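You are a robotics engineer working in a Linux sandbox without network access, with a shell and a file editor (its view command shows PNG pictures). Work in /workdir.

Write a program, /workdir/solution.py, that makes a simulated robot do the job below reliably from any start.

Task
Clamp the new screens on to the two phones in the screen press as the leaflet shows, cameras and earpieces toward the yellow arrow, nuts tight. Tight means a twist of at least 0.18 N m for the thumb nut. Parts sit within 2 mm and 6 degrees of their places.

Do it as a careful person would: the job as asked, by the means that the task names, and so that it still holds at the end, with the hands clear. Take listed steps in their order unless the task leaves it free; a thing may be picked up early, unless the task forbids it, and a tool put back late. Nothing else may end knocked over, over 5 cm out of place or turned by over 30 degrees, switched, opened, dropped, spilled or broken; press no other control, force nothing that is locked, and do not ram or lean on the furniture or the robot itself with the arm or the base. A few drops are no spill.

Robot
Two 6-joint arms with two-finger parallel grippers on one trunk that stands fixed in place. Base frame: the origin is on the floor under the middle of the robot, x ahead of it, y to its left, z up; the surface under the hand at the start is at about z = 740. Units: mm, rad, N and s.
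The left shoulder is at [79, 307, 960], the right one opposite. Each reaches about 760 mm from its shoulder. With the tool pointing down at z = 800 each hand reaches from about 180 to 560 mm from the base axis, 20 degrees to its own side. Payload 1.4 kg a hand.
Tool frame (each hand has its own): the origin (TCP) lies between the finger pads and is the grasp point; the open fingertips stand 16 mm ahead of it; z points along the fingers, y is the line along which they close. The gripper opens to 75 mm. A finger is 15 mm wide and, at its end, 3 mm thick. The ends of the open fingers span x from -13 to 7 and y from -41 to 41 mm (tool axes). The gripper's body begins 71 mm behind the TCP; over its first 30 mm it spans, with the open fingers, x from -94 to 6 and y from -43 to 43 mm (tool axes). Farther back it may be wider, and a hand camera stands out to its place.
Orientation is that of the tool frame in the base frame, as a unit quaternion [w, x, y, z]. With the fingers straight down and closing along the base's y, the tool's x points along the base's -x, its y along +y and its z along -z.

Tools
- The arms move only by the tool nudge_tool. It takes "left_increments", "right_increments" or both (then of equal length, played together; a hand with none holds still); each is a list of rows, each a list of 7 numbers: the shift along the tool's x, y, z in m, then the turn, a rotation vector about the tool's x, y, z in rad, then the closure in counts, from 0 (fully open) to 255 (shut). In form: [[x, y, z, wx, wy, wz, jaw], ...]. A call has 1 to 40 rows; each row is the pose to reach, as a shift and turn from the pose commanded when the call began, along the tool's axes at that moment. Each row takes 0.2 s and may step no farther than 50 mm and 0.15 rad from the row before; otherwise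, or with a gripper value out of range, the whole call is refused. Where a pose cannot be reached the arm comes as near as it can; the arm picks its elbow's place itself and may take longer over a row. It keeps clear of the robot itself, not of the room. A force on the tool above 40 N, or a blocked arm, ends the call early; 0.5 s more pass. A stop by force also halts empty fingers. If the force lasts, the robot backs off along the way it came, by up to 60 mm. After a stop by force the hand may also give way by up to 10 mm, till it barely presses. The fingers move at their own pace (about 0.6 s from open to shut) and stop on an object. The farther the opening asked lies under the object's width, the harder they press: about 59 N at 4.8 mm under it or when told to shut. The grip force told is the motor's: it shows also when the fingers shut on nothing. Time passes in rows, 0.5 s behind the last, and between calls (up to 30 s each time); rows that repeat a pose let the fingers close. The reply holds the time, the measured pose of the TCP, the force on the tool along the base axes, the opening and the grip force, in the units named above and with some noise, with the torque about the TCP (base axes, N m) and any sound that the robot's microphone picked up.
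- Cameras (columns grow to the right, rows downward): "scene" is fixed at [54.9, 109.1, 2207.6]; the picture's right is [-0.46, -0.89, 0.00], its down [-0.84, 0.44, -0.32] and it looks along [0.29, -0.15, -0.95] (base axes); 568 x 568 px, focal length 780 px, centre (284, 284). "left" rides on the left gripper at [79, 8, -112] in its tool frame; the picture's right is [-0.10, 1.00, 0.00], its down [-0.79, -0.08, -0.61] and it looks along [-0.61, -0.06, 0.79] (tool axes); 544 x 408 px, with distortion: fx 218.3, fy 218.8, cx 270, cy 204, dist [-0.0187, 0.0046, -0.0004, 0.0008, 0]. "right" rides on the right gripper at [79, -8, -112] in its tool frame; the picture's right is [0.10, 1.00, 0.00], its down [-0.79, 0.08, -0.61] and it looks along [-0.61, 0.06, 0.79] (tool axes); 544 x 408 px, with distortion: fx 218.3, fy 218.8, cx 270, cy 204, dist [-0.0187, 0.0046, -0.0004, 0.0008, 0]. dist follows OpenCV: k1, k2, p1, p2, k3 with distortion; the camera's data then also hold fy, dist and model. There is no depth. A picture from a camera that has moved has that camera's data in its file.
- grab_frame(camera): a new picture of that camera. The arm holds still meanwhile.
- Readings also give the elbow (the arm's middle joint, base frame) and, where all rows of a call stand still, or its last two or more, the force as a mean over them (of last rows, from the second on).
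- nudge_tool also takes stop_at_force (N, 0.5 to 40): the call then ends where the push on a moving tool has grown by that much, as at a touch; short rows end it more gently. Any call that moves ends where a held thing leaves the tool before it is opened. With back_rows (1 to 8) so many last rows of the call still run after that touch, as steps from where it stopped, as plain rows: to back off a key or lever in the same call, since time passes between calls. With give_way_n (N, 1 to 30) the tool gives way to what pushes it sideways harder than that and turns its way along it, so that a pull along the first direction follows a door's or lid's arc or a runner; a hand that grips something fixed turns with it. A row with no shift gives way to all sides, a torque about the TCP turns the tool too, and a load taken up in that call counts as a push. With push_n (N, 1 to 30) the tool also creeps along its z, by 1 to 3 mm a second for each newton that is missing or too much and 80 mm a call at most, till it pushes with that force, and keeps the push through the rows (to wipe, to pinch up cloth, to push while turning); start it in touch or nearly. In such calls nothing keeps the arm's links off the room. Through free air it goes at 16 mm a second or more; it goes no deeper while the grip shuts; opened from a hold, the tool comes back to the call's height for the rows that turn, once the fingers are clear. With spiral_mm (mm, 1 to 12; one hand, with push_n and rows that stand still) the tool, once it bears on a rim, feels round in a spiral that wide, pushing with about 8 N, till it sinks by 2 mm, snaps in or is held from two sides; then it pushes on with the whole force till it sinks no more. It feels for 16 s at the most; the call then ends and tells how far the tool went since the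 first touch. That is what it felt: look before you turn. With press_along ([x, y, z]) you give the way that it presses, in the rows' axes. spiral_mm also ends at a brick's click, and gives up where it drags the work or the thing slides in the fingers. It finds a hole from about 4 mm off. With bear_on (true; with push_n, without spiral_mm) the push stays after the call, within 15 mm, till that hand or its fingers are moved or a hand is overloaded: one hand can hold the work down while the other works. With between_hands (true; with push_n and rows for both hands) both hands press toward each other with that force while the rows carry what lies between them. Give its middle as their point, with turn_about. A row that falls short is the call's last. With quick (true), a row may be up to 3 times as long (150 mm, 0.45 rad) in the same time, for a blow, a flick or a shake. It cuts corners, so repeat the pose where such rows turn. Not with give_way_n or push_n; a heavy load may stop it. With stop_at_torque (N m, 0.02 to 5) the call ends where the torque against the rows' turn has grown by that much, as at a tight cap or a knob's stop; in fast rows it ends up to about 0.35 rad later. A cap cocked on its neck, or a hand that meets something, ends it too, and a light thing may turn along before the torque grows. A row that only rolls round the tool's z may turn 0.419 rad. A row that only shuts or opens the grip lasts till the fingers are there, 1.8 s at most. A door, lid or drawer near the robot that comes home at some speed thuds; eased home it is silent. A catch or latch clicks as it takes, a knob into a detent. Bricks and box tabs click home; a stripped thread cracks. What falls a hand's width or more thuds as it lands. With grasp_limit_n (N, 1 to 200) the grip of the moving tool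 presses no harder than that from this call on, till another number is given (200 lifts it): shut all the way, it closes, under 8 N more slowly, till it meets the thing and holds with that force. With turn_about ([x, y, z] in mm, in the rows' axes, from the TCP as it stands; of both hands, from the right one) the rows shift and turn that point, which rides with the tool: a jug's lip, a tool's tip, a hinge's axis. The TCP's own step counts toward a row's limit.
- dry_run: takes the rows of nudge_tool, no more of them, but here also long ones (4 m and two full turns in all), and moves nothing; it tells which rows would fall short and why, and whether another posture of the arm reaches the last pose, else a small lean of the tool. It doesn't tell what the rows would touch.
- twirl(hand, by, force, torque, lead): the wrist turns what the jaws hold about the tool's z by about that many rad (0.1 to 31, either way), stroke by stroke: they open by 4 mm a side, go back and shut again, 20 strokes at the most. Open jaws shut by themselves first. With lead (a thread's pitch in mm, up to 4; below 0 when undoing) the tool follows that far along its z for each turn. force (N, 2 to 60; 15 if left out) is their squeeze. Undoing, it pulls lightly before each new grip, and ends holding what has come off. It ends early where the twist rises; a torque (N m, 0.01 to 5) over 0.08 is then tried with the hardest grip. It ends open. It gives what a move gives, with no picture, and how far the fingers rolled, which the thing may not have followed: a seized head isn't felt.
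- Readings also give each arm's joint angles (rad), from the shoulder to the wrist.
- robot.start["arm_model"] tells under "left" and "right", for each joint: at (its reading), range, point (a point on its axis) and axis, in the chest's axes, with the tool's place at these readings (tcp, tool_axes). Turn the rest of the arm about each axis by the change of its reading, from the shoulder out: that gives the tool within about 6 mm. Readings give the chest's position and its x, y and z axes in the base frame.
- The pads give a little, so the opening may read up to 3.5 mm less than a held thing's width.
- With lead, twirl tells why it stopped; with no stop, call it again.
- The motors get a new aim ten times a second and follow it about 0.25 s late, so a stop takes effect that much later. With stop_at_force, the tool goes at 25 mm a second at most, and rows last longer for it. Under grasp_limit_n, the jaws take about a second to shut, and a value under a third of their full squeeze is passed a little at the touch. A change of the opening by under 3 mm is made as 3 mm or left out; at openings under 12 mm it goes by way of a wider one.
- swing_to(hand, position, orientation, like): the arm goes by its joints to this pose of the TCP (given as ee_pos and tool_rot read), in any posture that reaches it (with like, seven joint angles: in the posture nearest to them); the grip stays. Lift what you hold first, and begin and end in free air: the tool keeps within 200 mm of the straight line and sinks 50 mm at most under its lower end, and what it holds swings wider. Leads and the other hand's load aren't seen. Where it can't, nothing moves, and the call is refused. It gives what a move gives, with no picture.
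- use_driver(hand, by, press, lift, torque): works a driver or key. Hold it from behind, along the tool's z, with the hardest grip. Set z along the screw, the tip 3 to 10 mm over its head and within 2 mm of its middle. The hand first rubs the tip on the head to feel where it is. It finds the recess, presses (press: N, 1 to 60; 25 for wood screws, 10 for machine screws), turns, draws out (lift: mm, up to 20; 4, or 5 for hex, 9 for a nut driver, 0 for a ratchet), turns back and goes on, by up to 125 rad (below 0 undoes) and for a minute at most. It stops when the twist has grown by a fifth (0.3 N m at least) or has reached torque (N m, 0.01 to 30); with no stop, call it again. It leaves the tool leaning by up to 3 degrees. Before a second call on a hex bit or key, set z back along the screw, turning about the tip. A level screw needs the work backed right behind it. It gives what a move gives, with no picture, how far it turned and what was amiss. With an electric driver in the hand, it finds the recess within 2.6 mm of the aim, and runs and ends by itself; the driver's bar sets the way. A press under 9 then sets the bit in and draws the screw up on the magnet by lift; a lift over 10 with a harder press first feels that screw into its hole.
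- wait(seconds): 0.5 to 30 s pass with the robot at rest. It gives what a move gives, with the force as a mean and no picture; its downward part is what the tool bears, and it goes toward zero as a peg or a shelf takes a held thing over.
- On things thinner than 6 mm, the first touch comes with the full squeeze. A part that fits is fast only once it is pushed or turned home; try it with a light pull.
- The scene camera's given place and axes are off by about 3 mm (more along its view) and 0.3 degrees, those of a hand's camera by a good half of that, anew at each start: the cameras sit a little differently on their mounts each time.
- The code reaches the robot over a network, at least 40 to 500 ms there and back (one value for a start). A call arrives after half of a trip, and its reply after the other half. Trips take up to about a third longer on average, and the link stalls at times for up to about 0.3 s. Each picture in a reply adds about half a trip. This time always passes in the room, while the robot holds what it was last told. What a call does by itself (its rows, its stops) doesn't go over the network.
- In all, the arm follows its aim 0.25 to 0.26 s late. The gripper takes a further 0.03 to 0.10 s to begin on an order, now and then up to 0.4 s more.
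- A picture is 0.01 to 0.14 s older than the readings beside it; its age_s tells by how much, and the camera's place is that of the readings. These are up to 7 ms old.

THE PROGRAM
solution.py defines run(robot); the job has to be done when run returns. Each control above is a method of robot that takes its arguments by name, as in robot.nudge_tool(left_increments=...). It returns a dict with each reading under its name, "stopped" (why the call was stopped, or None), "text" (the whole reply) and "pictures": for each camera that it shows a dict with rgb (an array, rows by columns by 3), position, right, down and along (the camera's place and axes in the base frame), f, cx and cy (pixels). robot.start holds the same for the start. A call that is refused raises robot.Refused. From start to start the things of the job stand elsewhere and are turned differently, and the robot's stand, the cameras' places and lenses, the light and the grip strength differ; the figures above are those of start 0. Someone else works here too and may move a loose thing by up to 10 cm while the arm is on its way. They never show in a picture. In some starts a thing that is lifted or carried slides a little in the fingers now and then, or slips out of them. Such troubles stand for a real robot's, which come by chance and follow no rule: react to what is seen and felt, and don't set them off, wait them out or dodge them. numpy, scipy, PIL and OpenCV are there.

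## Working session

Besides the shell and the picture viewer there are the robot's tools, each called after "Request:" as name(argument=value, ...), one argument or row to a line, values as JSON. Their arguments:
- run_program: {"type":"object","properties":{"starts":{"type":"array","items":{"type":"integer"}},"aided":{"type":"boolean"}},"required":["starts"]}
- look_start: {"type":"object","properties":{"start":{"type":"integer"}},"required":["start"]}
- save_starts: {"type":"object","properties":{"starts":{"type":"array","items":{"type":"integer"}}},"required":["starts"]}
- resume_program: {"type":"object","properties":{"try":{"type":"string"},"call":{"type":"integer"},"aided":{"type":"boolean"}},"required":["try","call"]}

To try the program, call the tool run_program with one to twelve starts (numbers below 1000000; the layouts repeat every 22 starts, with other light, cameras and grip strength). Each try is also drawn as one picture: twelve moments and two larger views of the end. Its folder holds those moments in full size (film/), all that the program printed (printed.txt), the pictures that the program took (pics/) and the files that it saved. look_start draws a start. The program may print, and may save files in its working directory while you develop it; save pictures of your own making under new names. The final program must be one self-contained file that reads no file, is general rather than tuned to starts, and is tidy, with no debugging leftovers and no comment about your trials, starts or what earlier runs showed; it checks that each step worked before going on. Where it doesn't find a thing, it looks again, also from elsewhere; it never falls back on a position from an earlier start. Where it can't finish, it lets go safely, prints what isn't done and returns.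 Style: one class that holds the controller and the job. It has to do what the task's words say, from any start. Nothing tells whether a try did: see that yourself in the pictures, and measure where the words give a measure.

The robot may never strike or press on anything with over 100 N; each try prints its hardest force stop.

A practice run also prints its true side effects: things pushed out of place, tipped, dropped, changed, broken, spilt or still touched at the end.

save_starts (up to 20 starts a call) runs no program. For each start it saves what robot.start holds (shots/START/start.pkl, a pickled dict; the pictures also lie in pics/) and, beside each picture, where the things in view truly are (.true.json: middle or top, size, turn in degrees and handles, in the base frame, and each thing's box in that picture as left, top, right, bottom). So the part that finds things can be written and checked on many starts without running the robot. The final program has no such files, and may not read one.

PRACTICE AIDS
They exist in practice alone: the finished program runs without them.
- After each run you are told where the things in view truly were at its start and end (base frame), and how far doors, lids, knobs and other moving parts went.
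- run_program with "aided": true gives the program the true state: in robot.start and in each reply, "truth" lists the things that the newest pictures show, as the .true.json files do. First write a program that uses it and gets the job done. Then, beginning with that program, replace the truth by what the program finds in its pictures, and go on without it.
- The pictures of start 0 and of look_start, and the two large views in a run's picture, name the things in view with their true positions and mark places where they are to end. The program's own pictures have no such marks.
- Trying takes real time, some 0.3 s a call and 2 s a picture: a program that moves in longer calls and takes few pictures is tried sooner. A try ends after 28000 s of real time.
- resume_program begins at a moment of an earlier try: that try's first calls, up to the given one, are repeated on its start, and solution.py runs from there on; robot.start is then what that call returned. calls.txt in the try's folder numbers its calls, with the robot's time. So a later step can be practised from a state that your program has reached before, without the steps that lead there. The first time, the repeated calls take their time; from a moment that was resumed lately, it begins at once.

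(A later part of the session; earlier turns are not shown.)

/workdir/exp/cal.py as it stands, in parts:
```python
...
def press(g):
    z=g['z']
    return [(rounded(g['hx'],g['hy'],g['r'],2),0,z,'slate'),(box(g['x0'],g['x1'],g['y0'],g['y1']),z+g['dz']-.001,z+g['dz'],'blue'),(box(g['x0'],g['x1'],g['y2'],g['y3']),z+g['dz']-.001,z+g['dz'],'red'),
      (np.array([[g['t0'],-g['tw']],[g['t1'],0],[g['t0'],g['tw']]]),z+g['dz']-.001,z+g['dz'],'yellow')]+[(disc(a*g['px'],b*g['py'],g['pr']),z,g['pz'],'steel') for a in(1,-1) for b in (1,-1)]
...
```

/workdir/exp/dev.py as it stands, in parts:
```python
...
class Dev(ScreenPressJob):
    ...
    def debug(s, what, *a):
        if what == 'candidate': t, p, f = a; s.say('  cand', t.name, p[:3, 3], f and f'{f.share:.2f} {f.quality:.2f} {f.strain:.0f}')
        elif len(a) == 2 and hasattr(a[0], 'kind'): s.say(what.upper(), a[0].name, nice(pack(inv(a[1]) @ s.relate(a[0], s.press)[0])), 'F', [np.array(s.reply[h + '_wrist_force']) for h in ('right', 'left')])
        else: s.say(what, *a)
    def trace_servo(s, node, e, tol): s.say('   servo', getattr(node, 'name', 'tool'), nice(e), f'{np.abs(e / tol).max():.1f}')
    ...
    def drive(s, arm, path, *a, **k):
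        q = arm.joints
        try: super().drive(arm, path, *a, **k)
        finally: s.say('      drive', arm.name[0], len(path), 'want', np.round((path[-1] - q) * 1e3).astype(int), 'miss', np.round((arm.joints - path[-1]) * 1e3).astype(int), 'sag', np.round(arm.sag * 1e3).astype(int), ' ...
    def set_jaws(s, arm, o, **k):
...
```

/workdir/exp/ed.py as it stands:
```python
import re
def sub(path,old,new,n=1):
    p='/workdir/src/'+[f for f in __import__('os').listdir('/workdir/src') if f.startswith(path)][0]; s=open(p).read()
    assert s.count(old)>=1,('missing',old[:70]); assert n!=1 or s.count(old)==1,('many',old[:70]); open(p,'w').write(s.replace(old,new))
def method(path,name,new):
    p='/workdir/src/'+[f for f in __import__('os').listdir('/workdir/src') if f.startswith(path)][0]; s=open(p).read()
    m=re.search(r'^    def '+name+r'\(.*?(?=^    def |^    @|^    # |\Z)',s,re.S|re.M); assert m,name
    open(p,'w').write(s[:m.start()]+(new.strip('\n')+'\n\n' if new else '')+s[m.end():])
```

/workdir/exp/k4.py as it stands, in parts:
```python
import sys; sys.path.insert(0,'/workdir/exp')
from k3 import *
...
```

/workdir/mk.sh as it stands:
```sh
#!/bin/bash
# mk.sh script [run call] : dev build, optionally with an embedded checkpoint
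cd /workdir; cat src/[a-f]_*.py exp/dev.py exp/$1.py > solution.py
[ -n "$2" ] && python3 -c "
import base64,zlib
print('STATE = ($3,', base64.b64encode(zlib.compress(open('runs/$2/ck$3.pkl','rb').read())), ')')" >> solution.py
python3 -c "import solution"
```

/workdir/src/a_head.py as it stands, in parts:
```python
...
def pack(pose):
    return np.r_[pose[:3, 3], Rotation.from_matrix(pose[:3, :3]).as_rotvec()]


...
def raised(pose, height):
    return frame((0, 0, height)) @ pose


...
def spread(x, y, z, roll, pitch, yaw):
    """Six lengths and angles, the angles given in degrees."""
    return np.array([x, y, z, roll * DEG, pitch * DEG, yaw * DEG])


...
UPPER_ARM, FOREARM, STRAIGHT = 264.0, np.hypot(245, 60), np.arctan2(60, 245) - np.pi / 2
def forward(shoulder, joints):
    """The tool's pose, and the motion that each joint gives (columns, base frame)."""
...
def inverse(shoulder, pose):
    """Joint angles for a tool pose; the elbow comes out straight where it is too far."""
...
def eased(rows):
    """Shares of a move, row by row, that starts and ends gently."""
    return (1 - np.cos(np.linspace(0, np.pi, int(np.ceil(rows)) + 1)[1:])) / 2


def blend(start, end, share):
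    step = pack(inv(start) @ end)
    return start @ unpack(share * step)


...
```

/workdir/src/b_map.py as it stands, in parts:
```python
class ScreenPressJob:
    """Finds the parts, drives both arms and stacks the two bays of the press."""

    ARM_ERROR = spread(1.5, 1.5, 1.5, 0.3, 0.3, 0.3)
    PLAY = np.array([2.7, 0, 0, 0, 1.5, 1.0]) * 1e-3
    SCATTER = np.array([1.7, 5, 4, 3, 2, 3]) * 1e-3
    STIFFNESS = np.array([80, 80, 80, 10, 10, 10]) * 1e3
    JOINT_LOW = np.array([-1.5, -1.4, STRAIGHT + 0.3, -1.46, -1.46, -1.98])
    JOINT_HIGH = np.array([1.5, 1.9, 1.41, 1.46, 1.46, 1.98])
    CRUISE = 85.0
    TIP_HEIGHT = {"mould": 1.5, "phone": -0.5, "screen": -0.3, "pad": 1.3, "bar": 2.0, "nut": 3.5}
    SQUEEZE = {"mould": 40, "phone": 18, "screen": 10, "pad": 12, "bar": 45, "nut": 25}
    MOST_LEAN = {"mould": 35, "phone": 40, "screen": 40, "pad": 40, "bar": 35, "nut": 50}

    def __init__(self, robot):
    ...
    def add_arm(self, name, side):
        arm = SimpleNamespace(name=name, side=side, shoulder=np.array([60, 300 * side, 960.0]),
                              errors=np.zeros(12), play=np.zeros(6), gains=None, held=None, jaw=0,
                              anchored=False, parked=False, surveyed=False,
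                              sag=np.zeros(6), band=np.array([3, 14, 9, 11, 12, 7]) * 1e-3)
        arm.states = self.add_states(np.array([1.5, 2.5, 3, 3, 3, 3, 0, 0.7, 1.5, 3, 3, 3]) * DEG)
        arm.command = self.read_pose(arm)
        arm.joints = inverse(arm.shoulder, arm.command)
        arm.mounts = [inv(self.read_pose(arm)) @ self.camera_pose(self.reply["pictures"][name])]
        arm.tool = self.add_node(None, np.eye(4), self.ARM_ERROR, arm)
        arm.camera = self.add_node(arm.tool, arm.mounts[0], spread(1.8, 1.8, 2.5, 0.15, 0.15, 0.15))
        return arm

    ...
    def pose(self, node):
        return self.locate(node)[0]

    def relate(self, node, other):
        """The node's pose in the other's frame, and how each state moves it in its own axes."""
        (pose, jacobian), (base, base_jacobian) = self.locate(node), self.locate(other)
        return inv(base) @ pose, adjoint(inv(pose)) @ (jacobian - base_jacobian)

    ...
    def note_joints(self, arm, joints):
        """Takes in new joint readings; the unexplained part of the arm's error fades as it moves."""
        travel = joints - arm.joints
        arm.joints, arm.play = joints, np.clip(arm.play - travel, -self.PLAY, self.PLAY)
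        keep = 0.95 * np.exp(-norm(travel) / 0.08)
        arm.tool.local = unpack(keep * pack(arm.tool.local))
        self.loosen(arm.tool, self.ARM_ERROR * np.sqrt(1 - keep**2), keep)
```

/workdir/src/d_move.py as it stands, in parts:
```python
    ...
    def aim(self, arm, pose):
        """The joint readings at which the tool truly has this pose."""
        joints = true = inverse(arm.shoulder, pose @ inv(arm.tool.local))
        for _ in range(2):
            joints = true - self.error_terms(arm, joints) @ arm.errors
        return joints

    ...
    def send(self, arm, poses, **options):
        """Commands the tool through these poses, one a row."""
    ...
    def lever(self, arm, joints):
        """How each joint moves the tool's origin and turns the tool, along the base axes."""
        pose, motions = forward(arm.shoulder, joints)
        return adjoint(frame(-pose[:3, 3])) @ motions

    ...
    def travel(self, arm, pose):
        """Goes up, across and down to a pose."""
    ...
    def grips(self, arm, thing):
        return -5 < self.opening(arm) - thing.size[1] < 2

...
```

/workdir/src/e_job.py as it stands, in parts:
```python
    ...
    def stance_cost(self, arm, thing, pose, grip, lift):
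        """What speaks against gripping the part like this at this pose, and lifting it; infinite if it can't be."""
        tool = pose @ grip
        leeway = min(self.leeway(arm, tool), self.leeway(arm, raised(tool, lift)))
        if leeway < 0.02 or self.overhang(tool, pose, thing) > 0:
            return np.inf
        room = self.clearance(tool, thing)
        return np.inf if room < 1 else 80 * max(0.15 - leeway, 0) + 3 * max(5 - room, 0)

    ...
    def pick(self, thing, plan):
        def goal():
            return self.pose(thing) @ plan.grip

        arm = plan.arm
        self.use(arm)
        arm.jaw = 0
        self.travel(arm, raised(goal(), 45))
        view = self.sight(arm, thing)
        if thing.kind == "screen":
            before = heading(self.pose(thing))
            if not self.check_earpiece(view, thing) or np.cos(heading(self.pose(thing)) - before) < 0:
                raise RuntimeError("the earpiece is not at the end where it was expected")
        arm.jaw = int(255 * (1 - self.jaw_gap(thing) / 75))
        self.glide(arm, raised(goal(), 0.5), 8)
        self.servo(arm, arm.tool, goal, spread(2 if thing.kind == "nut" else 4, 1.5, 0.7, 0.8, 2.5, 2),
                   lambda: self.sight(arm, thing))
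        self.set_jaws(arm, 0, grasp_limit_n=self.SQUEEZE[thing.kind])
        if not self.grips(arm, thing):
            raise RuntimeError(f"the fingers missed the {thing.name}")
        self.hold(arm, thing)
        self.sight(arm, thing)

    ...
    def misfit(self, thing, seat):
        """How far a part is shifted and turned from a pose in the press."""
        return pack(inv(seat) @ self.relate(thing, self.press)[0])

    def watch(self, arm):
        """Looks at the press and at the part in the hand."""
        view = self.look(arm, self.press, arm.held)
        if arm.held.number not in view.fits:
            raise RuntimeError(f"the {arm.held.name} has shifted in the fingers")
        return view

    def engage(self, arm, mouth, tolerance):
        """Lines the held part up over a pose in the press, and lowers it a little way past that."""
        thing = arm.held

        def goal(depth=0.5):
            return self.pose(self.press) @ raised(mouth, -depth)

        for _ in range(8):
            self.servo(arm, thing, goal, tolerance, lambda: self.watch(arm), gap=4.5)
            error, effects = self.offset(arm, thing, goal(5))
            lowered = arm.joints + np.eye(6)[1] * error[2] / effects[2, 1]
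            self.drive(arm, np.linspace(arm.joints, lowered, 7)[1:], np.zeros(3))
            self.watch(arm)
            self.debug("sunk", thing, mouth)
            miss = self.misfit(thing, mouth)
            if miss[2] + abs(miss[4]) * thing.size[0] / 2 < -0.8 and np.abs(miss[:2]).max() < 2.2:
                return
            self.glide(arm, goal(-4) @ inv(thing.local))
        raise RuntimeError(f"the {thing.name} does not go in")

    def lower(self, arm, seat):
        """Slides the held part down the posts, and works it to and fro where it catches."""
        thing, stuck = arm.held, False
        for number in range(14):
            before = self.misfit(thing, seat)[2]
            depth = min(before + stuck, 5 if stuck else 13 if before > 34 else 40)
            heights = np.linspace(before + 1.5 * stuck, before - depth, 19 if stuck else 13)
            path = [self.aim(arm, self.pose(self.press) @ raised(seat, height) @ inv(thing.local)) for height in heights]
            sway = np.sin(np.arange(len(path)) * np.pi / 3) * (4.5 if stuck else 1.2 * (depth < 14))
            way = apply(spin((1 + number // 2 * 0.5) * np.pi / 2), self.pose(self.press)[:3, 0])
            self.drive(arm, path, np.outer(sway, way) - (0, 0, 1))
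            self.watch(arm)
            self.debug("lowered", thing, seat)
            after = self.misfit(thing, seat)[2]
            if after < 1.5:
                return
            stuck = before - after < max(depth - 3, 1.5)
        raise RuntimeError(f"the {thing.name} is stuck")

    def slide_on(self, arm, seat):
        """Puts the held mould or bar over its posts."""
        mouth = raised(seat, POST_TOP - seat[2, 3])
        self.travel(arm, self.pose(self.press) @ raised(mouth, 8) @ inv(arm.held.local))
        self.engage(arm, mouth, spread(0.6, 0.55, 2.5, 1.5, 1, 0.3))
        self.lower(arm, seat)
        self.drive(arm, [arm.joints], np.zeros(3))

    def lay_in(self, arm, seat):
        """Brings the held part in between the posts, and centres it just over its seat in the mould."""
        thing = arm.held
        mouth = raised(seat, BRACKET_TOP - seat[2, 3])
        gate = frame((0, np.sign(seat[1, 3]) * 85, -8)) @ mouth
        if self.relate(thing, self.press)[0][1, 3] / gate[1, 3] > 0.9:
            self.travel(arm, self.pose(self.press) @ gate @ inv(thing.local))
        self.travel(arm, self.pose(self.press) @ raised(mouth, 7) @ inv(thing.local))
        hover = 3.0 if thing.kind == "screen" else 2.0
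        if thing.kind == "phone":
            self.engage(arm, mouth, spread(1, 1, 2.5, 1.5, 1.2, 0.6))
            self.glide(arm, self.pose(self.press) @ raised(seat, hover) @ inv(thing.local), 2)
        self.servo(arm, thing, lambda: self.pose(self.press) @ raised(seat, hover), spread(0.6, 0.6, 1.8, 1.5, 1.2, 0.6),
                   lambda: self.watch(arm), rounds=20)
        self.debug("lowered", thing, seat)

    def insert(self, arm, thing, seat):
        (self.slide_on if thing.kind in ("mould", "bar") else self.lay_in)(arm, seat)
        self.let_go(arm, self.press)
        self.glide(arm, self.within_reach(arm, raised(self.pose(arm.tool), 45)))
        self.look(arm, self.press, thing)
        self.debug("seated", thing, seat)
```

```bash
cd /workdir && cp -r src /tmp/src_old && cat > /tmp/e.py <<'E'
import sys; sys.path.insert(0,'/workdir/exp')
from ed import *
sub('b','''    PLAY = np.array([2.7, 0, 0, 0, 1.5, 1.0]) * 1e-3
    SCATTER = np.array([1.7, 5, 4, 3, 2, 3]) * 1e-3
''','''    FRICTION = np.array([4, 14, 5, 7, 8, 7]) * 1e-3
    SIDESTEP = np.array([9, 0, 0, 0, -22, 20]) * 1e-3
''')
sub('b','errors=np.zeros(12), play=np.zeros(6), gains','errors=np.zeros(12), sag=np.zeros(6), gains')
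sub('b','''surveyed=False,
                              sag=np.zeros(6), band=np.array([3, 14, 9, 11, 12, 7]) * 1e-3)''','surveyed=False)')
sub('b','''        travel = joints - arm.joints
        arm.joints, arm.play = joints, np.clip(arm.play - travel, -self.PLAY, self.PLAY)
        keep = 0.95 * np.exp(-norm(travel) / 0.08)
''','''        keep = 0.93 * np.exp(-norm(joints - arm.joints) / 0.1)
        arm.joints = joints
''')
method('d','drive','''
    def drive(self, arm, path, pushes=(0, 0, 0), **options):
        """Runs through joint readings, leading each joint by its friction and by what it takes
        for the tool to exert the pushes (one force, or one a row)."""
        commands = [inverse(arm.shoulder, arm.command)]
        way = np.clip((commands[0] - arm.joints - arm.sag) / self.FRICTION, -1, 1)
        goals = np.array(path) + arm.sag + np.array(pushes) @ self.lever(arm, path[-1])[:3] / self.STIFFNESS
        for goal, step in zip(goals, np.diff([arm.joints, *path], axis=0)):
            way = np.clip(way + step / 0.002, -1, 1)
            commands.append(goal + way * self.FRICTION)
        poses = []
        for before, after in zip(commands, commands[1:]):
            step = pack(inv(forward(arm.shoulder, before)[0]) @ forward(arm.shoulder, after)[0])
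            count = int(max(norm(step[:3]) / 47, norm(step[3:]) / 0.14)) + 1
            poses += [forward(arm.shoulder, joints)[0] for joints in np.linspace(before, after, count + 1)[1:]]
        self.send(arm, poses + poses[-1:], **options)
        if arm.held is not None and not self.grips(arm, arm.held):
            raise RuntimeError(f"the {arm.held.name} slipped out")
''')
method('d','line','')
method('d','glide','''
    def glide(self, arm, pose, pitch=10.0, pushes=(0, 0, 0)):
        """Takes the tool along a straight line, by about pitch mm a row."""
        start = self.pose(arm.tool)
        step = pack(inv(start) @ pose)
        shares = eased(max(norm(step[:3]) / pitch, norm(step[3:]) / 0.06) + 1)
        self.drive(arm, [self.aim(arm, blend(start, pose, share)) for share in shares], pushes)

    def land(self, arm, pose):
        """Comes down on a pose slowly, and always from the same side, so that friction and play act alike."""
        height = self.pose(arm.tool)[2, 3] - pose[2, 3]
        heights = [*np.arange(height - 6, 14, -8), 11, *np.linspace(11, 0, 9)]
        path = [self.aim(arm, raised(pose, height)) + self.SIDESTEP * np.clip(height / 7 - 0.55, 0, 1) for height in heights]
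        self.drive(arm, path)
        arm.sag = np.clip(arm.sag + 0.35 * np.clip(path[-1] - arm.joints, -0.015, 0.015), -0.02, 0.02)
''')
method('d','correct',''); method('d','offset','')
method('d','servo','''
    def servo(self, arm, node, goal, tolerance, observe, rounds=18):
        """Lands and looks, again and again, till a frame on the hand is at goal()."""
        for number in range(rounds):
            self.land(arm, goal() @ self.relate(arm.tool, node)[0])
            observe()
            error = pack(inv(goal()) @ self.pose(node))
            self.trace_servo(node, error, tolerance)
            if np.abs(error / tolerance).max() < 1 + max(number - 5, 0) / 12:
                return
        raise RuntimeError(f"the {arm.name} hand did not settle")
''')
sub('e','''        self.glide(arm, raised(goal(), 0.5), 8)
''','')
sub('e','1.5, 0.7, 0.8, 2.5, 2)','1.5, 0.8, 0.8, 2.5, 2)')
sub('e','''        return np.inf if room < 1 else 80 * max(0.15 - leeway, 0) + 3 * max(5 - room, 0)''','''        stretch = max(0.85 + STRAIGHT - inverse(arm.shoulder, tool)[2], 0)
        return np.inf if room < 1 else 80 * max(0.12 - leeway, 0) + 3 * max(5 - room, 0) + 35 * stretch''')
method('e','engage','''
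    def centre(self, arm, place, tolerance):
        """Brings the held part to a pose in the press."""
        self.servo(arm, arm.held, lambda: self.pose(self.press) @ place, tolerance, lambda: self.watch(arm))

    def carrying(self, arm, place):
        """The tool's pose at which the held part has a pose in the press."""
        return self.pose(self.press) @ place @ inv(arm.held.local)

    def engage(self, arm, mouth, tolerance):
        """Lines the held part up over a pose in the press, and lowers it a little way past that."""
        thing = arm.held
        for _ in range(8):
            self.centre(arm, raised(mouth, 4), tolerance)
            self.glide(arm, self.carrying(arm, raised(mouth, -4)), 1.3)
            self.watch(arm)
            self.debug("sunk", thing, mouth)
            miss = self.misfit(thing, mouth)
            if miss[2] + abs(miss[4]) * thing.size[0] / 2 < -0.8 and np.abs(miss[:2]).max() < 2.2:
                return
        raise RuntimeError(f"the {thing.name} does not go in")
''')
sub('e','self.aim(arm, self.pose(self.press) @ raised(seat, height) @ inv(thing.local))','self.aim(arm, self.carrying(arm, raised(seat, height)))')
sub('e','self.pose(self.press) @ raised(mouth, 8) @ inv(arm.held.local)','self.carrying(arm, raised(mouth, 14))')
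sub('e','''        self.engage(arm, mouth, spread(0.6, 0.55, 2.5, 1.5, 1, 0.3))''','''        self.watch(arm)
        self.engage(arm, mouth, spread(0.8, 0.7, 3, 1.5, 1, 0.35))''')
sub('e','self.drive(arm, [arm.joints], np.zeros(3))','self.drive(arm, [arm.joints])')
sub('e','self.pose(self.press) @ gate @ inv(thing.local)','self.carrying(arm, gate)')
sub('e','''        self.travel(arm, self.pose(self.press) @ raised(mouth, 7) @ inv(thing.local))
        hover = 3.0 if thing.kind == "screen" else 2.0
        if thing.kind == "phone":
            self.engage(arm, mouth, spread(1, 1, 2.5, 1.5, 1.2, 0.6))
            self.glide(arm, self.pose(self.press) @ raised(seat, hover) @ inv(thing.local), 2)
        self.servo(arm, thing, lambda: self.pose(self.press) @ raised(seat, hover), spread(0.6, 0.6, 1.8, 1.5, 1.2, 0.6),
                   lambda: self.watch(arm), rounds=20)
''','''        self.travel(arm, self.carrying(arm, raised(mouth, 12)))
        self.watch(arm)
        self.centre(arm, raised(mouth, 4), spread(1.3, 1.3, 3, 2, 1.5, 1))
        self.centre(arm, raised(seat, 3.2 if thing.kind == "screen" else 1.8), spread(0.6, 0.6, 1.8, 1.5, 1.2, 0.6))
''')
p='/workdir/exp/dev.py'; s=open(p).read(); s=s.replace(", 'band', np.round(arm.band * 1e3).astype(int)",""); open(p,'w').write(s)
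E
python3 /tmp/e.py; ./mk.sh x1
```

```text
(no output)
```

Request:
run_program(
  starts=[0,17],
)

```text
start 0: the program ran to its end; ended at 0 s after 0 calls; force stops 0; side effects: none; picture: runs/019_start0/film.png
truly, at the start (base frame, mm): screen press middle [492.0, -148.0, 771.0], turned -97.0 degrees; blue phone mould middle [515.0, 20.0, 751.0], turned -92.0 degrees; screenless blue phone middle [349.0, 159.0, 754.0], turned -87.0 degrees; black phone screen middle [501.0, 168.0, 752.0], turned -87.0 degrees; pressure pad middle [340.0, 21.0, 744.0], turned -85.0 degrees; pressure bar middle [278.0, -133.0, 745.0], turned 0.0 degrees; red phone mould middle [524.0, -315.0, 751.0], turned -98.0 degrees; screenless red phone middle [429.0, -431.0, 754.0], turned -102.0 degrees; white phone screen middle [578.0, -463.0, 752.0], turned -102.0 degrees; pressure pad middle [341.0, -296.0, 744.0], turned -81.0 degrees; pressure bar middle [333.0, -136.0, 745.0], turned -3.0 degrees; thumb nut middle [665.0, 45.0, 748.0], turned -115.0 degrees; thumb nut middle [646.0, -8.0, 748.0], turned -46.0 degrees; thumb nut middle [664.0, -205.0, 748.0], turned 51.0 degrees; thumb nut middle [657.0, -312.0, 748.0], turned 178.0 degrees; return box right front ear middle [368.0, 414.0, 742.0], turned to 0.0 degrees (shut 90.0, open 0.0)
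truly, at the end (base frame, mm): screen press middle [492.0, -148.0, 771.0], turned -97.0 degrees; blue phone mould middle [515.0, 20.0, 751.0], turned -92.0 degrees; screenless blue phone middle [349.0, 159.0, 754.0], turned -87.0 degrees; black phone screen middle [501.0, 168.0, 752.0], turned -87.0 degrees; pressure pad middle [340.0, 21.0, 744.0], turned -85.0 degrees; pressure bar middle [278.0, -133.0, 745.0], turned 0.0 degrees; red phone mould middle [524.0, -315.0, 751.0], turned -98.0 degrees; screenless red phone middle [429.0, -431.0, 754.0], turned -102.0 degrees; white phone screen middle [578.0, -463.0, 752.0], turned -102.0 degrees; pressure pad middle [341.0, -296.0, 744.0], turned -81.0 degrees; pressure bar middle [333.0, -136.0, 745.0], turned -3.0 degrees; thumb nut middle [665.0, 45.0, 748.0], turned -115.0 degrees; thumb nut middle [646.0, -8.0, 748.0], turned -46.0 degrees; thumb nut middle [664.0, -205.0, 748.0], turned 51.0 degrees; thumb nut middle [657.0, -312.0, 748.0], turned 178.0 degrees; return box right front ear middle [368.0, 414.0, 742.0], turned to 0.0 degrees (shut 90.0, open 0.0)
truly, parts that move: return box right front ear turns from 90 (shut) to 0 (open) degrees: 0 at the start, 0 to 0 on the way, 0 at the end
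AttributeError: 'types.SimpleNamespace' object has no attribute 'play'
calls 0 real 0 cpu 0

start 17: the program ran to its end; ended at 0 s after 0 calls; force stops 0; side effects: none; picture: runs/019_start17/film.png
truly, at the start (base frame, mm): screen press middle [508.0, -99.0, 768.0], turned -96.0 degrees; blue phone mould middle [537.0, 44.0, 748.0], turned -95.0 degrees; screenless blue phone middle [411.0, 183.0, 751.0], turned -92.0 degrees; black phone screen middle [563.0, 179.0, 749.0], turned -92.0 degrees; pressure pad middle [355.0, 76.0, 741.0], turned 87.0 degrees; pressure bar middle [308.0, -87.0, 742.0], turned -9.0 degrees; red phone mould middle [541.0, -266.0, 748.0], turned -102.0 degrees; screenless red phone middle [402.0, -380.0, 751.0], turned -100.0 degrees; white phone screen middle [552.0, -405.0, 749.0], turned -100.0 degrees; pressure pad middle [355.0, -266.0, 741.0], turned -90.0 degrees; pressure bar middle [360.0, -88.0, 742.0], turned -6.0 degrees; thumb nut middle [637.0, -196.0, 745.0], turned 104.0 degrees; thumb nut middle [684.0, 7.0, 745.0], turned -67.0 degrees; thumb nut middle [674.0, 92.0, 745.0], turned 157.0 degrees; thumb nut middle [663.0, -309.0, 745.0], turned 87.0 degrees; brown parts mat middle [487.0, 181.0, 743.0], turned -92.0 degrees
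truly, at the end (base frame, mm): screen press middle [508.0, -99.0, 768.0], turned -96.0 degrees; blue phone mould middle [537.0, 44.0, 748.0], turned -95.0 degrees; screenless blue phone middle [411.0, 183.0, 751.0], turned -92.0 degrees; black phone screen middle [563.0, 179.0, 749.0], turned -92.0 degrees; pressure pad middle [355.0, 76.0, 741.0], turned 87.0 degrees; pressure bar middle [308.0, -87.0, 742.0], turned -9.0 degrees; red phone mould middle [541.0, -266.0, 748.0], turned -102.0 degrees; screenless red phone middle [402.0, -380.0, 751.0], turned -100.0 degrees; white phone screen middle [552.0, -405.0, 749.0], turned -100.0 degrees; pressure pad middle [355.0, -266.0, 741.0], turned -90.0 degrees; pressure bar middle [360.0, -88.0, 742.0], turned -6.0 degrees; thumb nut middle [637.0, -196.0, 745.0], turned 104.0 degrees; thumb nut middle [684.0, 7.0, 745.0], turned -67.0 degrees; thumb nut middle [674.0, 92.0, 745.0], turned 157.0 degrees; thumb nut middle [663.0, -309.0, 745.0], turned 87.0 degrees; brown parts mat middle [487.0, 181.0, 743.0], turned -92.0 degrees
AttributeError: 'types.SimpleNamespace' object has no attribute 'play'
calls 0 real 0 cpu 0
```

```bash
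cd /workdir && ls && wc -l src/*.py exp/*.py && cat mk.sh brief.sh && cat src/a_head.py
```

```text
brief.sh
exp
kin.py
mk.sh
pics
runs
shots
solution.py
src
start0
v
   273 src/a_head.py
   137 src/b_map.py
   278 src/c_see.py
   176 src/d_move.py
   240 src/e_job.py
    14 exp/b1.py
    75 exp/b2.py
    61 exp/base.py
    17 exp/c1.py
    18 exp/c2.py
    14 exp/c3.py
    17 exp/c4.py
    41 exp/c5.py
    22 exp/c6.py
    22 exp/c7.py
   110 exp/cal.py
    49 exp/dev.py
    19 exp/e1.py
    14 exp/e2.py
    14 exp/e3.py
     8 exp/ed.py
    28 exp/k1.py
     9 exp/k2.py
    23 exp/k3.py
    11 exp/k4.py
    20 exp/p1.py
    20 exp/r1.py
    24 exp/r2.py
    52 exp/replay.py
    33 exp/t1.py
    40 exp/t2.py
    26 exp/vis0.py
    16 exp/x1.py
     7 exp/x2.py
    19 exp/x3.py
  1947 total
#!/bin/bash
# mk.sh script [run call] : dev build, optionally with an embedded checkpoint
cd /workdir; cat src/[a-f]_*.py exp/dev.py exp/$1.py > solution.py
[ -n "$2" ] && python3 -c "
import base64,zlib
print('STATE = ($3,', base64.b64encode(zlib.compress(open('runs/$2/ck$3.pkl','rb').read())), ')')" >> solution.py
python3 -c "import solution"
#!/bin/bash
for r in /workdir/runs/$1*; do echo $r; grep -E "^\[[0-9]+\] [A-Z]|Error" $r/dev.txt | python3 -c "
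import sys,re
o=''
for l in sys.stdin:
    l=re.sub(r' F .*| cost.*','',l.strip()); w=l.split()
    if len(w)>1 and w[1]=='PICK': o+='\n'+l.replace('PICK ','')
    elif len(w)>1 and w[1] in('SUNK','LOWERED'): o+=' '+w[1][0]+re.findall(r'-?\d+\.\d*',l)[2]
    elif len(w)>1 and w[1]=='SEATED': o+=' ='+','.join(re.findall(r'-?\d+\.\d*',l))
    else: o+=' | '+l[:150]
print(o[1:])"; done
"""Clamps new screens on to two phones in a screen press.

The arms' readings are off by degrees, so the hand cameras do the measuring: outlines of
the parts are fitted to the pictures, and one Kalman filter joins the fits into a map of
the parts and a model of each arm's errors. Units are mm, rad and N. Poses are 4 x 4
matrices; a part's x runs along it toward the arrow, and z = 0 is its underside.
"""
import itertools
from types import SimpleNamespace

import cv2
import numpy as np
from numpy.linalg import inv, norm, solve
from scipy.spatial.transform import Rotation

DEG = np.pi / 180

# The press.
PLATE_TOP, BRACKET_TOP, POST_TOP, POST_X, BAY_Y = 14.0, 35.0, 62.7, 80.0, 46.0
RISER = 11.0

# Colours as limits on log(red / green), log(blue / green) and brightness.
WOOD = np.array([140.0, 110.0, 76.0])
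COLOURS = {
    "red": ((0.6, -0.5, 5), (9, 0.5, 999)),
    "blue": ((-9, 0.28, 5), (-0.22, 9, 999)),
    "green": ((-9, -0.8, 5), (-0.25, 0.08, 999)),
    "yellow": ((-0.05, -9, 5), (0.6, -0.66, 999)),
    "slate": ((-0.2, -0.17, 18), (0.13, 0.25, 110)),
    "black": ((-0.22, -0.22, 0), (0.2, 0.25, 75)),
    "grey": ((-0.13, -0.18, 40), (0.12, 0.2, 999)),
    "white": ((-0.13, -0.15, 70), (0.12, 0.2, 999)),
    "wood": ((0.12, -0.62, 40), (0.4, -0.2, 999)),
}


def frame(shift=(0, 0, 0), turn=(0, 0, 0)):
    pose = np.eye(4)
    pose[:3, :3] = cv2.Rodrigues(np.array(turn, float))[0]
    pose[:3, 3] = shift
    return pose


def unpack(step):
    return frame(step[:3], step[3:])


def pack(pose):
    return np.r_[pose[:3, 3], Rotation.from_matrix(pose[:3, :3]).as_rotvec()]


def spin(angle):
    return frame(turn=(0, 0, angle))


def raised(pose, height):
    return frame((0, 0, height)) @ pose


def heading(pose):
    return np.arctan2(pose[1, 0], pose[0, 0])


def apply(pose, points):
    return np.asarray(points) @ pose[:3, :3].T + pose[:3, 3]


def adjoint(pose):
    """Takes a small motion in the pose's own axes to the axes of its parent."""
    matrix = np.zeros((6, 6))
    matrix[:3, :3] = matrix[3:, 3:] = pose[:3, :3]
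    matrix[:3, 3:] = np.cross(pose[:3, 3], pose[:3, :3].T).T
    return matrix


def spread(x, y, z, roll, pitch, yaw):
    """Six lengths and angles, the angles given in degrees."""
    return np.array([x, y, z, roll * DEG, pitch * DEG, yaw * DEG])


# The arm: where each joint sits on the link before it, and its axis.
LINKS = [((0, 0, 0), 2), ((20, 0, 0), 1), ((0, 0, 264), 1), ((245, 0, 60), 1), ((74, 0, 0), 2), ((0, 0, 0), 0)]
FLANGE = frame((166.3, 0, -44), (0, np.pi / 2, 0))
UPPER_ARM, FOREARM, STRAIGHT = 264.0, np.hypot(245, 60), np.arctan2(60, 245) - np.pi / 2


def forward(shoulder, joints):
    """The tool's pose, and the motion that each joint gives (columns, base frame)."""
    pose, origins, axes = frame(shoulder), [], []
    for (shift, axis), angle in zip(LINKS, joints):
        pose = pose @ frame(shift, np.eye(3)[axis] * angle)
        origins.append(pose[:3, 3])
        axes.append(pose[:3, axis])
    return pose @ FLANGE, np.c_[np.cross(origins, axes), axes].T


def inverse(shoulder, pose):
    """Joint angles for a tool pose; the elbow comes out straight where it is too far."""
    wrist = (pose @ inv(FLANGE))[:3, 3] - shoulder
    swing = np.arctan2(wrist[1], wrist[0])
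    hand = spin(-swing) @ pose
    side, pitch = np.arcsin(np.clip(hand[1, 2], -1, 1)), np.arctan2(-hand[2, 2], hand[0, 2])
    out, up = norm(wrist[:2]) - 20 - 74 * np.cos(pitch), wrist[2] + 74 * np.sin(pitch)
    bend = np.arccos(np.clip((out**2 + up**2 - UPPER_ARM**2 - FOREARM**2) / (2 * UPPER_ARM * FOREARM), -1, 1))
    lift = np.arctan2(out, up) - np.arctan2(FOREARM * np.sin(bend), UPPER_ARM + FOREARM * np.cos(bend))
    elbow = bend + STRAIGHT
    rest = spin(-side) @ frame(turn=(0, -pitch, 0)) @ hand
    return np.array([swing, lift, elbow, pitch - lift - elbow, side, np.arctan2(rest[2, 1], rest[1, 1])])


def hand_pose(point, yaw=0.0, lean=0.0):
    """Fingers down, then leaning so that they point forward, then turned about the vertical."""
    return frame(point, (0, 0, yaw)) @ frame(turn=(0, np.pi - lean, 0))


def box(x0, x1, y0, y1):
    (x0, x1), (y0, y1) = sorted((x0, x1)), sorted((y0, y1))
    return np.array([[x0, y0], [x1, y0], [x1, y1], [x0, y1]], float)


def rounded(half_x, half_y, radius):
    corners = np.repeat([(1, 1), (-1, 1), (-1, -1), (1, -1)], 5, axis=0) * [half_x - radius, half_y - radius]
    angles = (np.arange(4)[:, None] + np.linspace(0, 1, 5)).ravel() * np.pi / 2
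    return corners + radius * np.c_[np.cos(angles), np.sin(angles)]


def disc(x, y, radius, sides=12):
    angles = np.arange(sides) * 2 * np.pi / sides
    return (x, y) + radius / np.cos(np.pi / sides) * np.c_[np.cos(angles), np.sin(angles)]


def prism(outline, bottom, top, colour=None, hole=False, noise=1.0):
    """A convex piece of a part, with points along its upper edge. Without a colour it only hides others."""
    points, along = [], []
    corners = outline[::-1] if hole else outline
    for start, side in zip(corners, np.roll(corners, -1, 0) - corners):
        count = max(1, round(norm(side) ** 0.75 / 1.5))
        points += [(*(start + side * (i + 0.5) / count), top) for i in range(count)]
        along += [(*(side / norm(side)), 0)] * count
    return SimpleNamespace(outline=outline, bottom=bottom, top=top, colour=colour, hole=hole, noise=noise,
                           points=np.array(points), along=np.array(along))


def mark(outline, height, colour, noise=1.0):
    return prism(outline, height, height, colour, noise=noise)


def holes(places, radius, height, colour):
    return [prism(disc(x, 0, radius), height, height, colour, hole=True) for x in places]


def press_shape():
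    paint = PLATE_TOP + 0.2
    return [prism(box(-99.9, 99.9, -89.7, 89.7), 0, PLATE_TOP - 0.5, "slate"),
            mark(box(-65, 65, 31, 61), paint, "blue"),
            mark(box(-65, 65, -61, -31), paint, "red"),
            mark(np.array([[70.3, -13.1], [92.5, 0], [70.3, 13.1]]), paint, "yellow"),
            *[prism(disc(x, y, 3), PLATE_TOP, POST_TOP) for x in (POST_X, -POST_X) for y in (BAY_Y, -BAY_Y)]]


def mould_shape(colour):
    pieces = [prism(rounded(92.1, 18, 5), 0, 8, colour), *holes((POST_X, -POST_X), 3.5, 8, colour)]
    for x, y in itertools.product((1, -1), repeat=2):
        pieces += [prism(box(45.5 * x, 63.5 * x, 18 * y, 32.5 * y), 0, 8),
                   prism(box(45.5 * x, 63.5 * x, 29.8 * y, 32.5 * y), 8, 21, colour),
                   prism(box(60.8 * x, 63.5 * x, 14.5 * y, 32.5 * y), 8, 21, colour)]
    return pieces


def phone_shape(colour):
    return [prism(rounded(59, 28, 6.5), 0, 6.4), mark(rounded(56.2, 25.1, 4), 6.5, "green", 1.8),
            mark(box(-42.6, 24.6, -23, 23), 6.5, colour), mark(box(29.3, 50.6, -2.5, 20), 6.5, "white")]


def screen_shape(colour):
    display = [mark(box(-53.7, 47.7, -25.05, 25.05), 2.7, "black")] if colour == "white" else []
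    return [prism(rounded(59, 28, 6.7), 0, 2.7, colour), *display]


def pad_shape():
    return [prism(rounded(59, 28, 7), 0, 7.2, "green")]


def bar_shape():
    return [prism(rounded(92, 15, 5), 0, 10, "grey"), *holes((POST_X, -POST_X), 3.5, 10, "grey")]


def nut_shape():
    return [prism(disc(0, 0, 13.8, 32), 0, 16, "yellow"), *holes((0,), 3, 16, "yellow")]


# A finger's corners in the tool frame (y outward from its pad), and the lines that outline it.
FINGER = np.array([(7, 0, 16), (7, 2.8, 16), (7.1, 7.6, -11.3), (6.9, 23.3, -48.1), (15.6, 17.6, -62),
                   (-7.3, 0, 14.5), (-36, 0, -27), (15, 0, -70)])
FINGER_LINES = [(1, 2, 8), (2, 3, 16), (3, 4, 5), (6, 5, 16)]
RACK = np.array([(26.8, -30, -74.1), (26.8, 30, -74.1)])


def lattice(low, high, pitch):
    axes = [np.linspace(a, b, int(np.ceil((b - a) / pitch)) + 1) for a, b in zip(low, high)]
    return np.array(list(itertools.product(*axes)))


# Points that fill a finger, and the rest of the hand with its camera.
FINGER_POINTS = np.vstack([lattice((-7.3 - 0.68 * (16 - z), 0, z), (7, np.interp(-z, (-16, 11, 48), (2.8, 7.6, 23)), z), 6)
                           for z in (16, 12, 8, 3, -3, -11, -20, -30, -40, -50, -60)])
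BODY_POINTS = np.vstack([lattice((-94, -46, -101), (10, 46, -71), 12), lattice((-84, -40, -200), (-4, 40, -101), 25),
                         lattice((0, -12, -124), (65, 12, -108), 10),
                         apply(frame((79, 0, -112), (0, -0.66, 0)), lattice((-14, -22, -19), (14, 22, 9), 10))])
PLATFORM = np.array([(-80, -440, 780), (168, 440, 853)])


def box_distance(points, low, high):
    beyond = np.maximum(low - points, points - high)
    return norm(np.maximum(beyond, 0), axis=1) + np.minimum(beyond.max(1), 0)


def eased(rows):
    """Shares of a move, row by row, that starts and ends gently."""
    return (1 - np.cos(np.linspace(0, np.pi, int(np.ceil(rows)) + 1)[1:])) / 2


def blend(start, end, share):
    step = pack(inv(start) @ end)
    return start @ unpack(share * step)


def project(picture, points):
    """Pixels of points given in the camera's frame."""
    x, y = np.moveaxis(points[..., :2] / np.maximum(points[..., 2:], 5), -1, 0)
    k1, k2, p1, p2, k3 = picture.get("dist", np.zeros(5))
    r = np.minimum(x * x + y * y, 4)
    bulge = 1 + r * (k1 + r * (k2 + r * k3)) + 2 * np.clip(p1 * y + p2 * x, -0.01, 0.01)
    return np.stack([picture["f"] * (x * bulge + p2 * r) + picture["cx"] - 0.5,
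                     picture.get("fy", picture["f"]) * (y * bulge + p1 * r) + picture["cy"] - 0.5], -1)


def sample(image, pixels, how=cv2.INTER_LINEAR):
    pixels = pixels.astype(np.float32)
    if pixels.ndim == 2:
        return sample(image, pixels[None], how)[0]
    return cv2.remap(image, pixels[..., 0], pixels[..., 1], how)


def limits(colour):
    bounds = np.array(COLOURS[colour], np.float32)
    bounds[:, 2] = np.log(bounds[:, 2] + 2) / 4
    return bounds


def belongs(tints, bounds):
    """How surely (0 to 1) each tint lies within a colour's limits."""
    margin = np.minimum(tints - bounds[..., 0, :], bounds[..., 1, :] - tints)
    return np.clip(0.5 + np.minimum(np.minimum(margin[..., 0], margin[..., 1]), margin[..., 2]) / 0.1, 0, 1)


def contrast(inner, outer):
    step = norm(inner - outer, axis=-1)
    return step / (step + 0.12 * norm(inner + outer, axis=-1) + 0.005)


def fill(image, pixels, value):
    cv2.fillPoly(image, [np.round(pixels * 8).astype(np.int32)], value, shift=3)


def hull(pixels):
    return cv2.convexHull(pixels.astype(np.float32))[:, 0]


def select(edges, chosen):
    return SimpleNamespace(**{name: values[chosen] for name, values in vars(edges).items()})
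```

```bash
cd /workdir && cat src/b_map.py
```

```text
class ScreenPressJob:
    """Finds the parts, drives both arms and stacks the two bays of the press."""

    ARM_ERROR = spread(1.5, 1.5, 1.5, 0.3, 0.3, 0.3)
    FRICTION = np.array([4, 14, 5, 7, 8, 7]) * 1e-3
    SIDESTEP = np.array([9, 0, 0, 0, -22, 20]) * 1e-3
    STIFFNESS = np.array([80, 80, 80, 10, 10, 10]) * 1e3
    JOINT_LOW = np.array([-1.5, -1.4, STRAIGHT + 0.3, -1.46, -1.46, -1.98])
    JOINT_HIGH = np.array([1.5, 1.9, 1.41, 1.46, 1.46, 1.98])
    CRUISE = 85.0
    TIP_HEIGHT = {"mould": 1.5, "phone": -0.5, "screen": -0.3, "pad": 1.3, "bar": 2.0, "nut": 3.5}
    SQUEEZE = {"mould": 40, "phone": 18, "screen": 10, "pad": 12, "bar": 45, "nut": 25}
    MOST_LEAN = {"mould": 35, "phone": 40, "screen": 40, "pad": 40, "bar": 35, "nut": 50}

    def __init__(self, robot):
        self.robot, self.reply = robot, robot.start
        self.nodes, self.cov = [], np.zeros((0, 0))
        self.table = self.add_node(None, frame((0, 0, 740)), spread(0, 0, 7, 0.1, 0.1, 0))
        self.arms = [self.add_arm("right", -1), self.add_arm("left", 1)]
        self.things = []
        self.press = self.add_thing("press", press_shape())
        self.phones = [self.add_thing("phone", phone_shape(c), c, RISER) for c in ("blue", "red")]
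        self.moulds = [self.add_thing("mould", mould_shape(c), c) for c in ("blue", "red")]
        self.pads = [self.add_thing("pad", pad_shape()) for _ in range(2)]
        self.screens = [self.add_thing("screen", screen_shape(c), c, RISER) for c in ("white", "black")][::-1]
        self.bars = [self.add_thing("bar", bar_shape()) for _ in range(2)]
        self.nuts = [self.add_thing("nut", nut_shape()) for _ in range(4)]

    # The map: a tree of frames whose errors share one covariance.

    def add_states(self, sigmas):
        first = len(self.cov)
        self.cov = np.pad(self.cov, (0, len(sigmas)))
        self.cov[first:, first:] = np.diag(np.square(sigmas))
        return slice(first, len(self.cov))

    def add_node(self, parent, local, sigmas, arm=None):
        node = SimpleNamespace(number=len(self.nodes), parent=parent, local=local, arm=arm,
                               states=self.add_states(sigmas))
        self.nodes.append(node)
        return node

    def add_arm(self, name, side):
        arm = SimpleNamespace(name=name, side=side, shoulder=np.array([60, 300 * side, 960.0]),
                              errors=np.zeros(12), sag=np.zeros(6), gains=None, held=None, jaw=0,
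                              anchored=False, parked=False, surveyed=False)
        arm.states = self.add_states(np.array([1.5, 2.5, 3, 3, 3, 3, 0, 0.7, 1.5, 3, 3, 3]) * DEG)
        arm.command = self.read_pose(arm)
        arm.joints = inverse(arm.shoulder, arm.command)
        arm.mounts = [inv(self.read_pose(arm)) @ self.camera_pose(self.reply["pictures"][name])]
        arm.tool = self.add_node(None, np.eye(4), self.ARM_ERROR, arm)
        arm.camera = self.add_node(arm.tool, arm.mounts[0], spread(1.8, 1.8, 2.5, 0.15, 0.15, 0.15))
        return arm

    def add_thing(self, kind, pieces, colour="", rest=0.0):
        thing = self.add_node(self.table, np.eye(4), np.zeros(6))
        vars(thing).update(kind=kind, name=f"{colour} {kind}".strip(), pieces=pieces, rest=rest, found=False,
                           size=np.r_[2 * pieces[0].outline.max(0), pieces[0].top])
        self.things.append(thing)
        return thing

    def read_pose(self, arm):
        w, x, y, z = self.reply[f"{arm.name}_tool_rot"]
        return frame(self.reply[f"{arm.name}_ee_pos"], Rotation.from_quat([x, y, z, w]).as_rotvec())

    def opening(self, arm):
        return self.reply[f"{arm.name}_gripper_width"]

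    @staticmethod
    def camera_pose(picture):
        axes = np.array([picture["right"], picture["down"], picture["along"]]).T
        return frame(picture["position"], Rotation.from_matrix(axes).as_rotvec())

    @staticmethod
    def error_terms(arm, joints):
        """How an arm's offsets and its give under its own weight add to its joint angles."""
        pose, motions = forward(arm.shoulder, joints)
        centre = apply(pose, (-44, 0, -130))
        drop = -(motions[2] + np.cross(motions[3:].T, centre)[:, 2]) / 300
        return np.c_[np.eye(6), np.diag(drop - [0, 1, 1, 0, 0, 0])]

    def locate(self, node):
        """A frame's pose in the base frame, and how each state moves it."""
        if node.parent is not None:
            base, jacobian = self.locate(node.parent)
        else:
            base, jacobian = np.eye(4), np.zeros((6, len(self.cov)))
        if node.arm is not None:
            arm = node.arm
            terms = self.error_terms(arm, arm.joints)
            base, motions = forward(arm.shoulder, arm.joints + arm.play + terms @ arm.errors)
            jacobian[:, arm.states] = motions @ terms
        pose = base @ node.local
        jacobian[:, node.states] += adjoint(pose)
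        return pose, jacobian

    def pose(self, node):
        return self.locate(node)[0]

    def relate(self, node, other):
        """The node's pose in the other's frame, and how each state moves it in its own axes."""
        (pose, jacobian), (base, base_jacobian) = self.locate(node), self.locate(other)
        return inv(base) @ pose, adjoint(inv(pose)) @ (jacobian - base_jacobian)

    def attach(self, node, parent):
        change = np.eye(len(self.cov))
        node.local, change[node.states] = self.relate(node, parent)
        node.parent, self.cov = parent, change @ self.cov @ change.T

    def loosen(self, node, sigmas, keep=1.0):
        self.cov[node.states] *= keep
        self.cov[:, node.states] *= keep
        self.cov[node.states, node.states] += np.diag(np.square(sigmas))

    def fuse(self, node, other, information, pull):
        """Takes in a measurement of the node's pose in the other's frame, in information form."""
        before, jacobian = self.relate(node, other)
        link = self.cov @ jacobian.T
        prior = jacobian @ link
        gain = link @ inv(np.eye(6) + information @ prior)
        goal = before @ unpack(jacobian @ gain @ pull)
        for _ in range(2):
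            step = link @ solve(prior + 1e-12 * np.eye(6), pack(inv(self.relate(node, other)[0]) @ goal))
            for each in self.nodes:
                each.local = each.local @ unpack(step[each.states])
            for arm in self.arms:
                arm.errors = arm.errors + step[arm.states]
        self.cov = self.cov - gain @ information @ link.T
        self.cov = (self.cov + self.cov.T) / 2

    def note_joints(self, arm, joints):
        """Takes in new joint readings; the unexplained part of the arm's error fades as it moves."""
        keep = 0.93 * np.exp(-norm(joints - arm.joints) / 0.1)
        arm.joints = joints
        arm.tool.local = unpack(keep * pack(arm.tool.local))
        self.loosen(arm.tool, self.ARM_ERROR * np.sqrt(1 - keep**2), keep)
```

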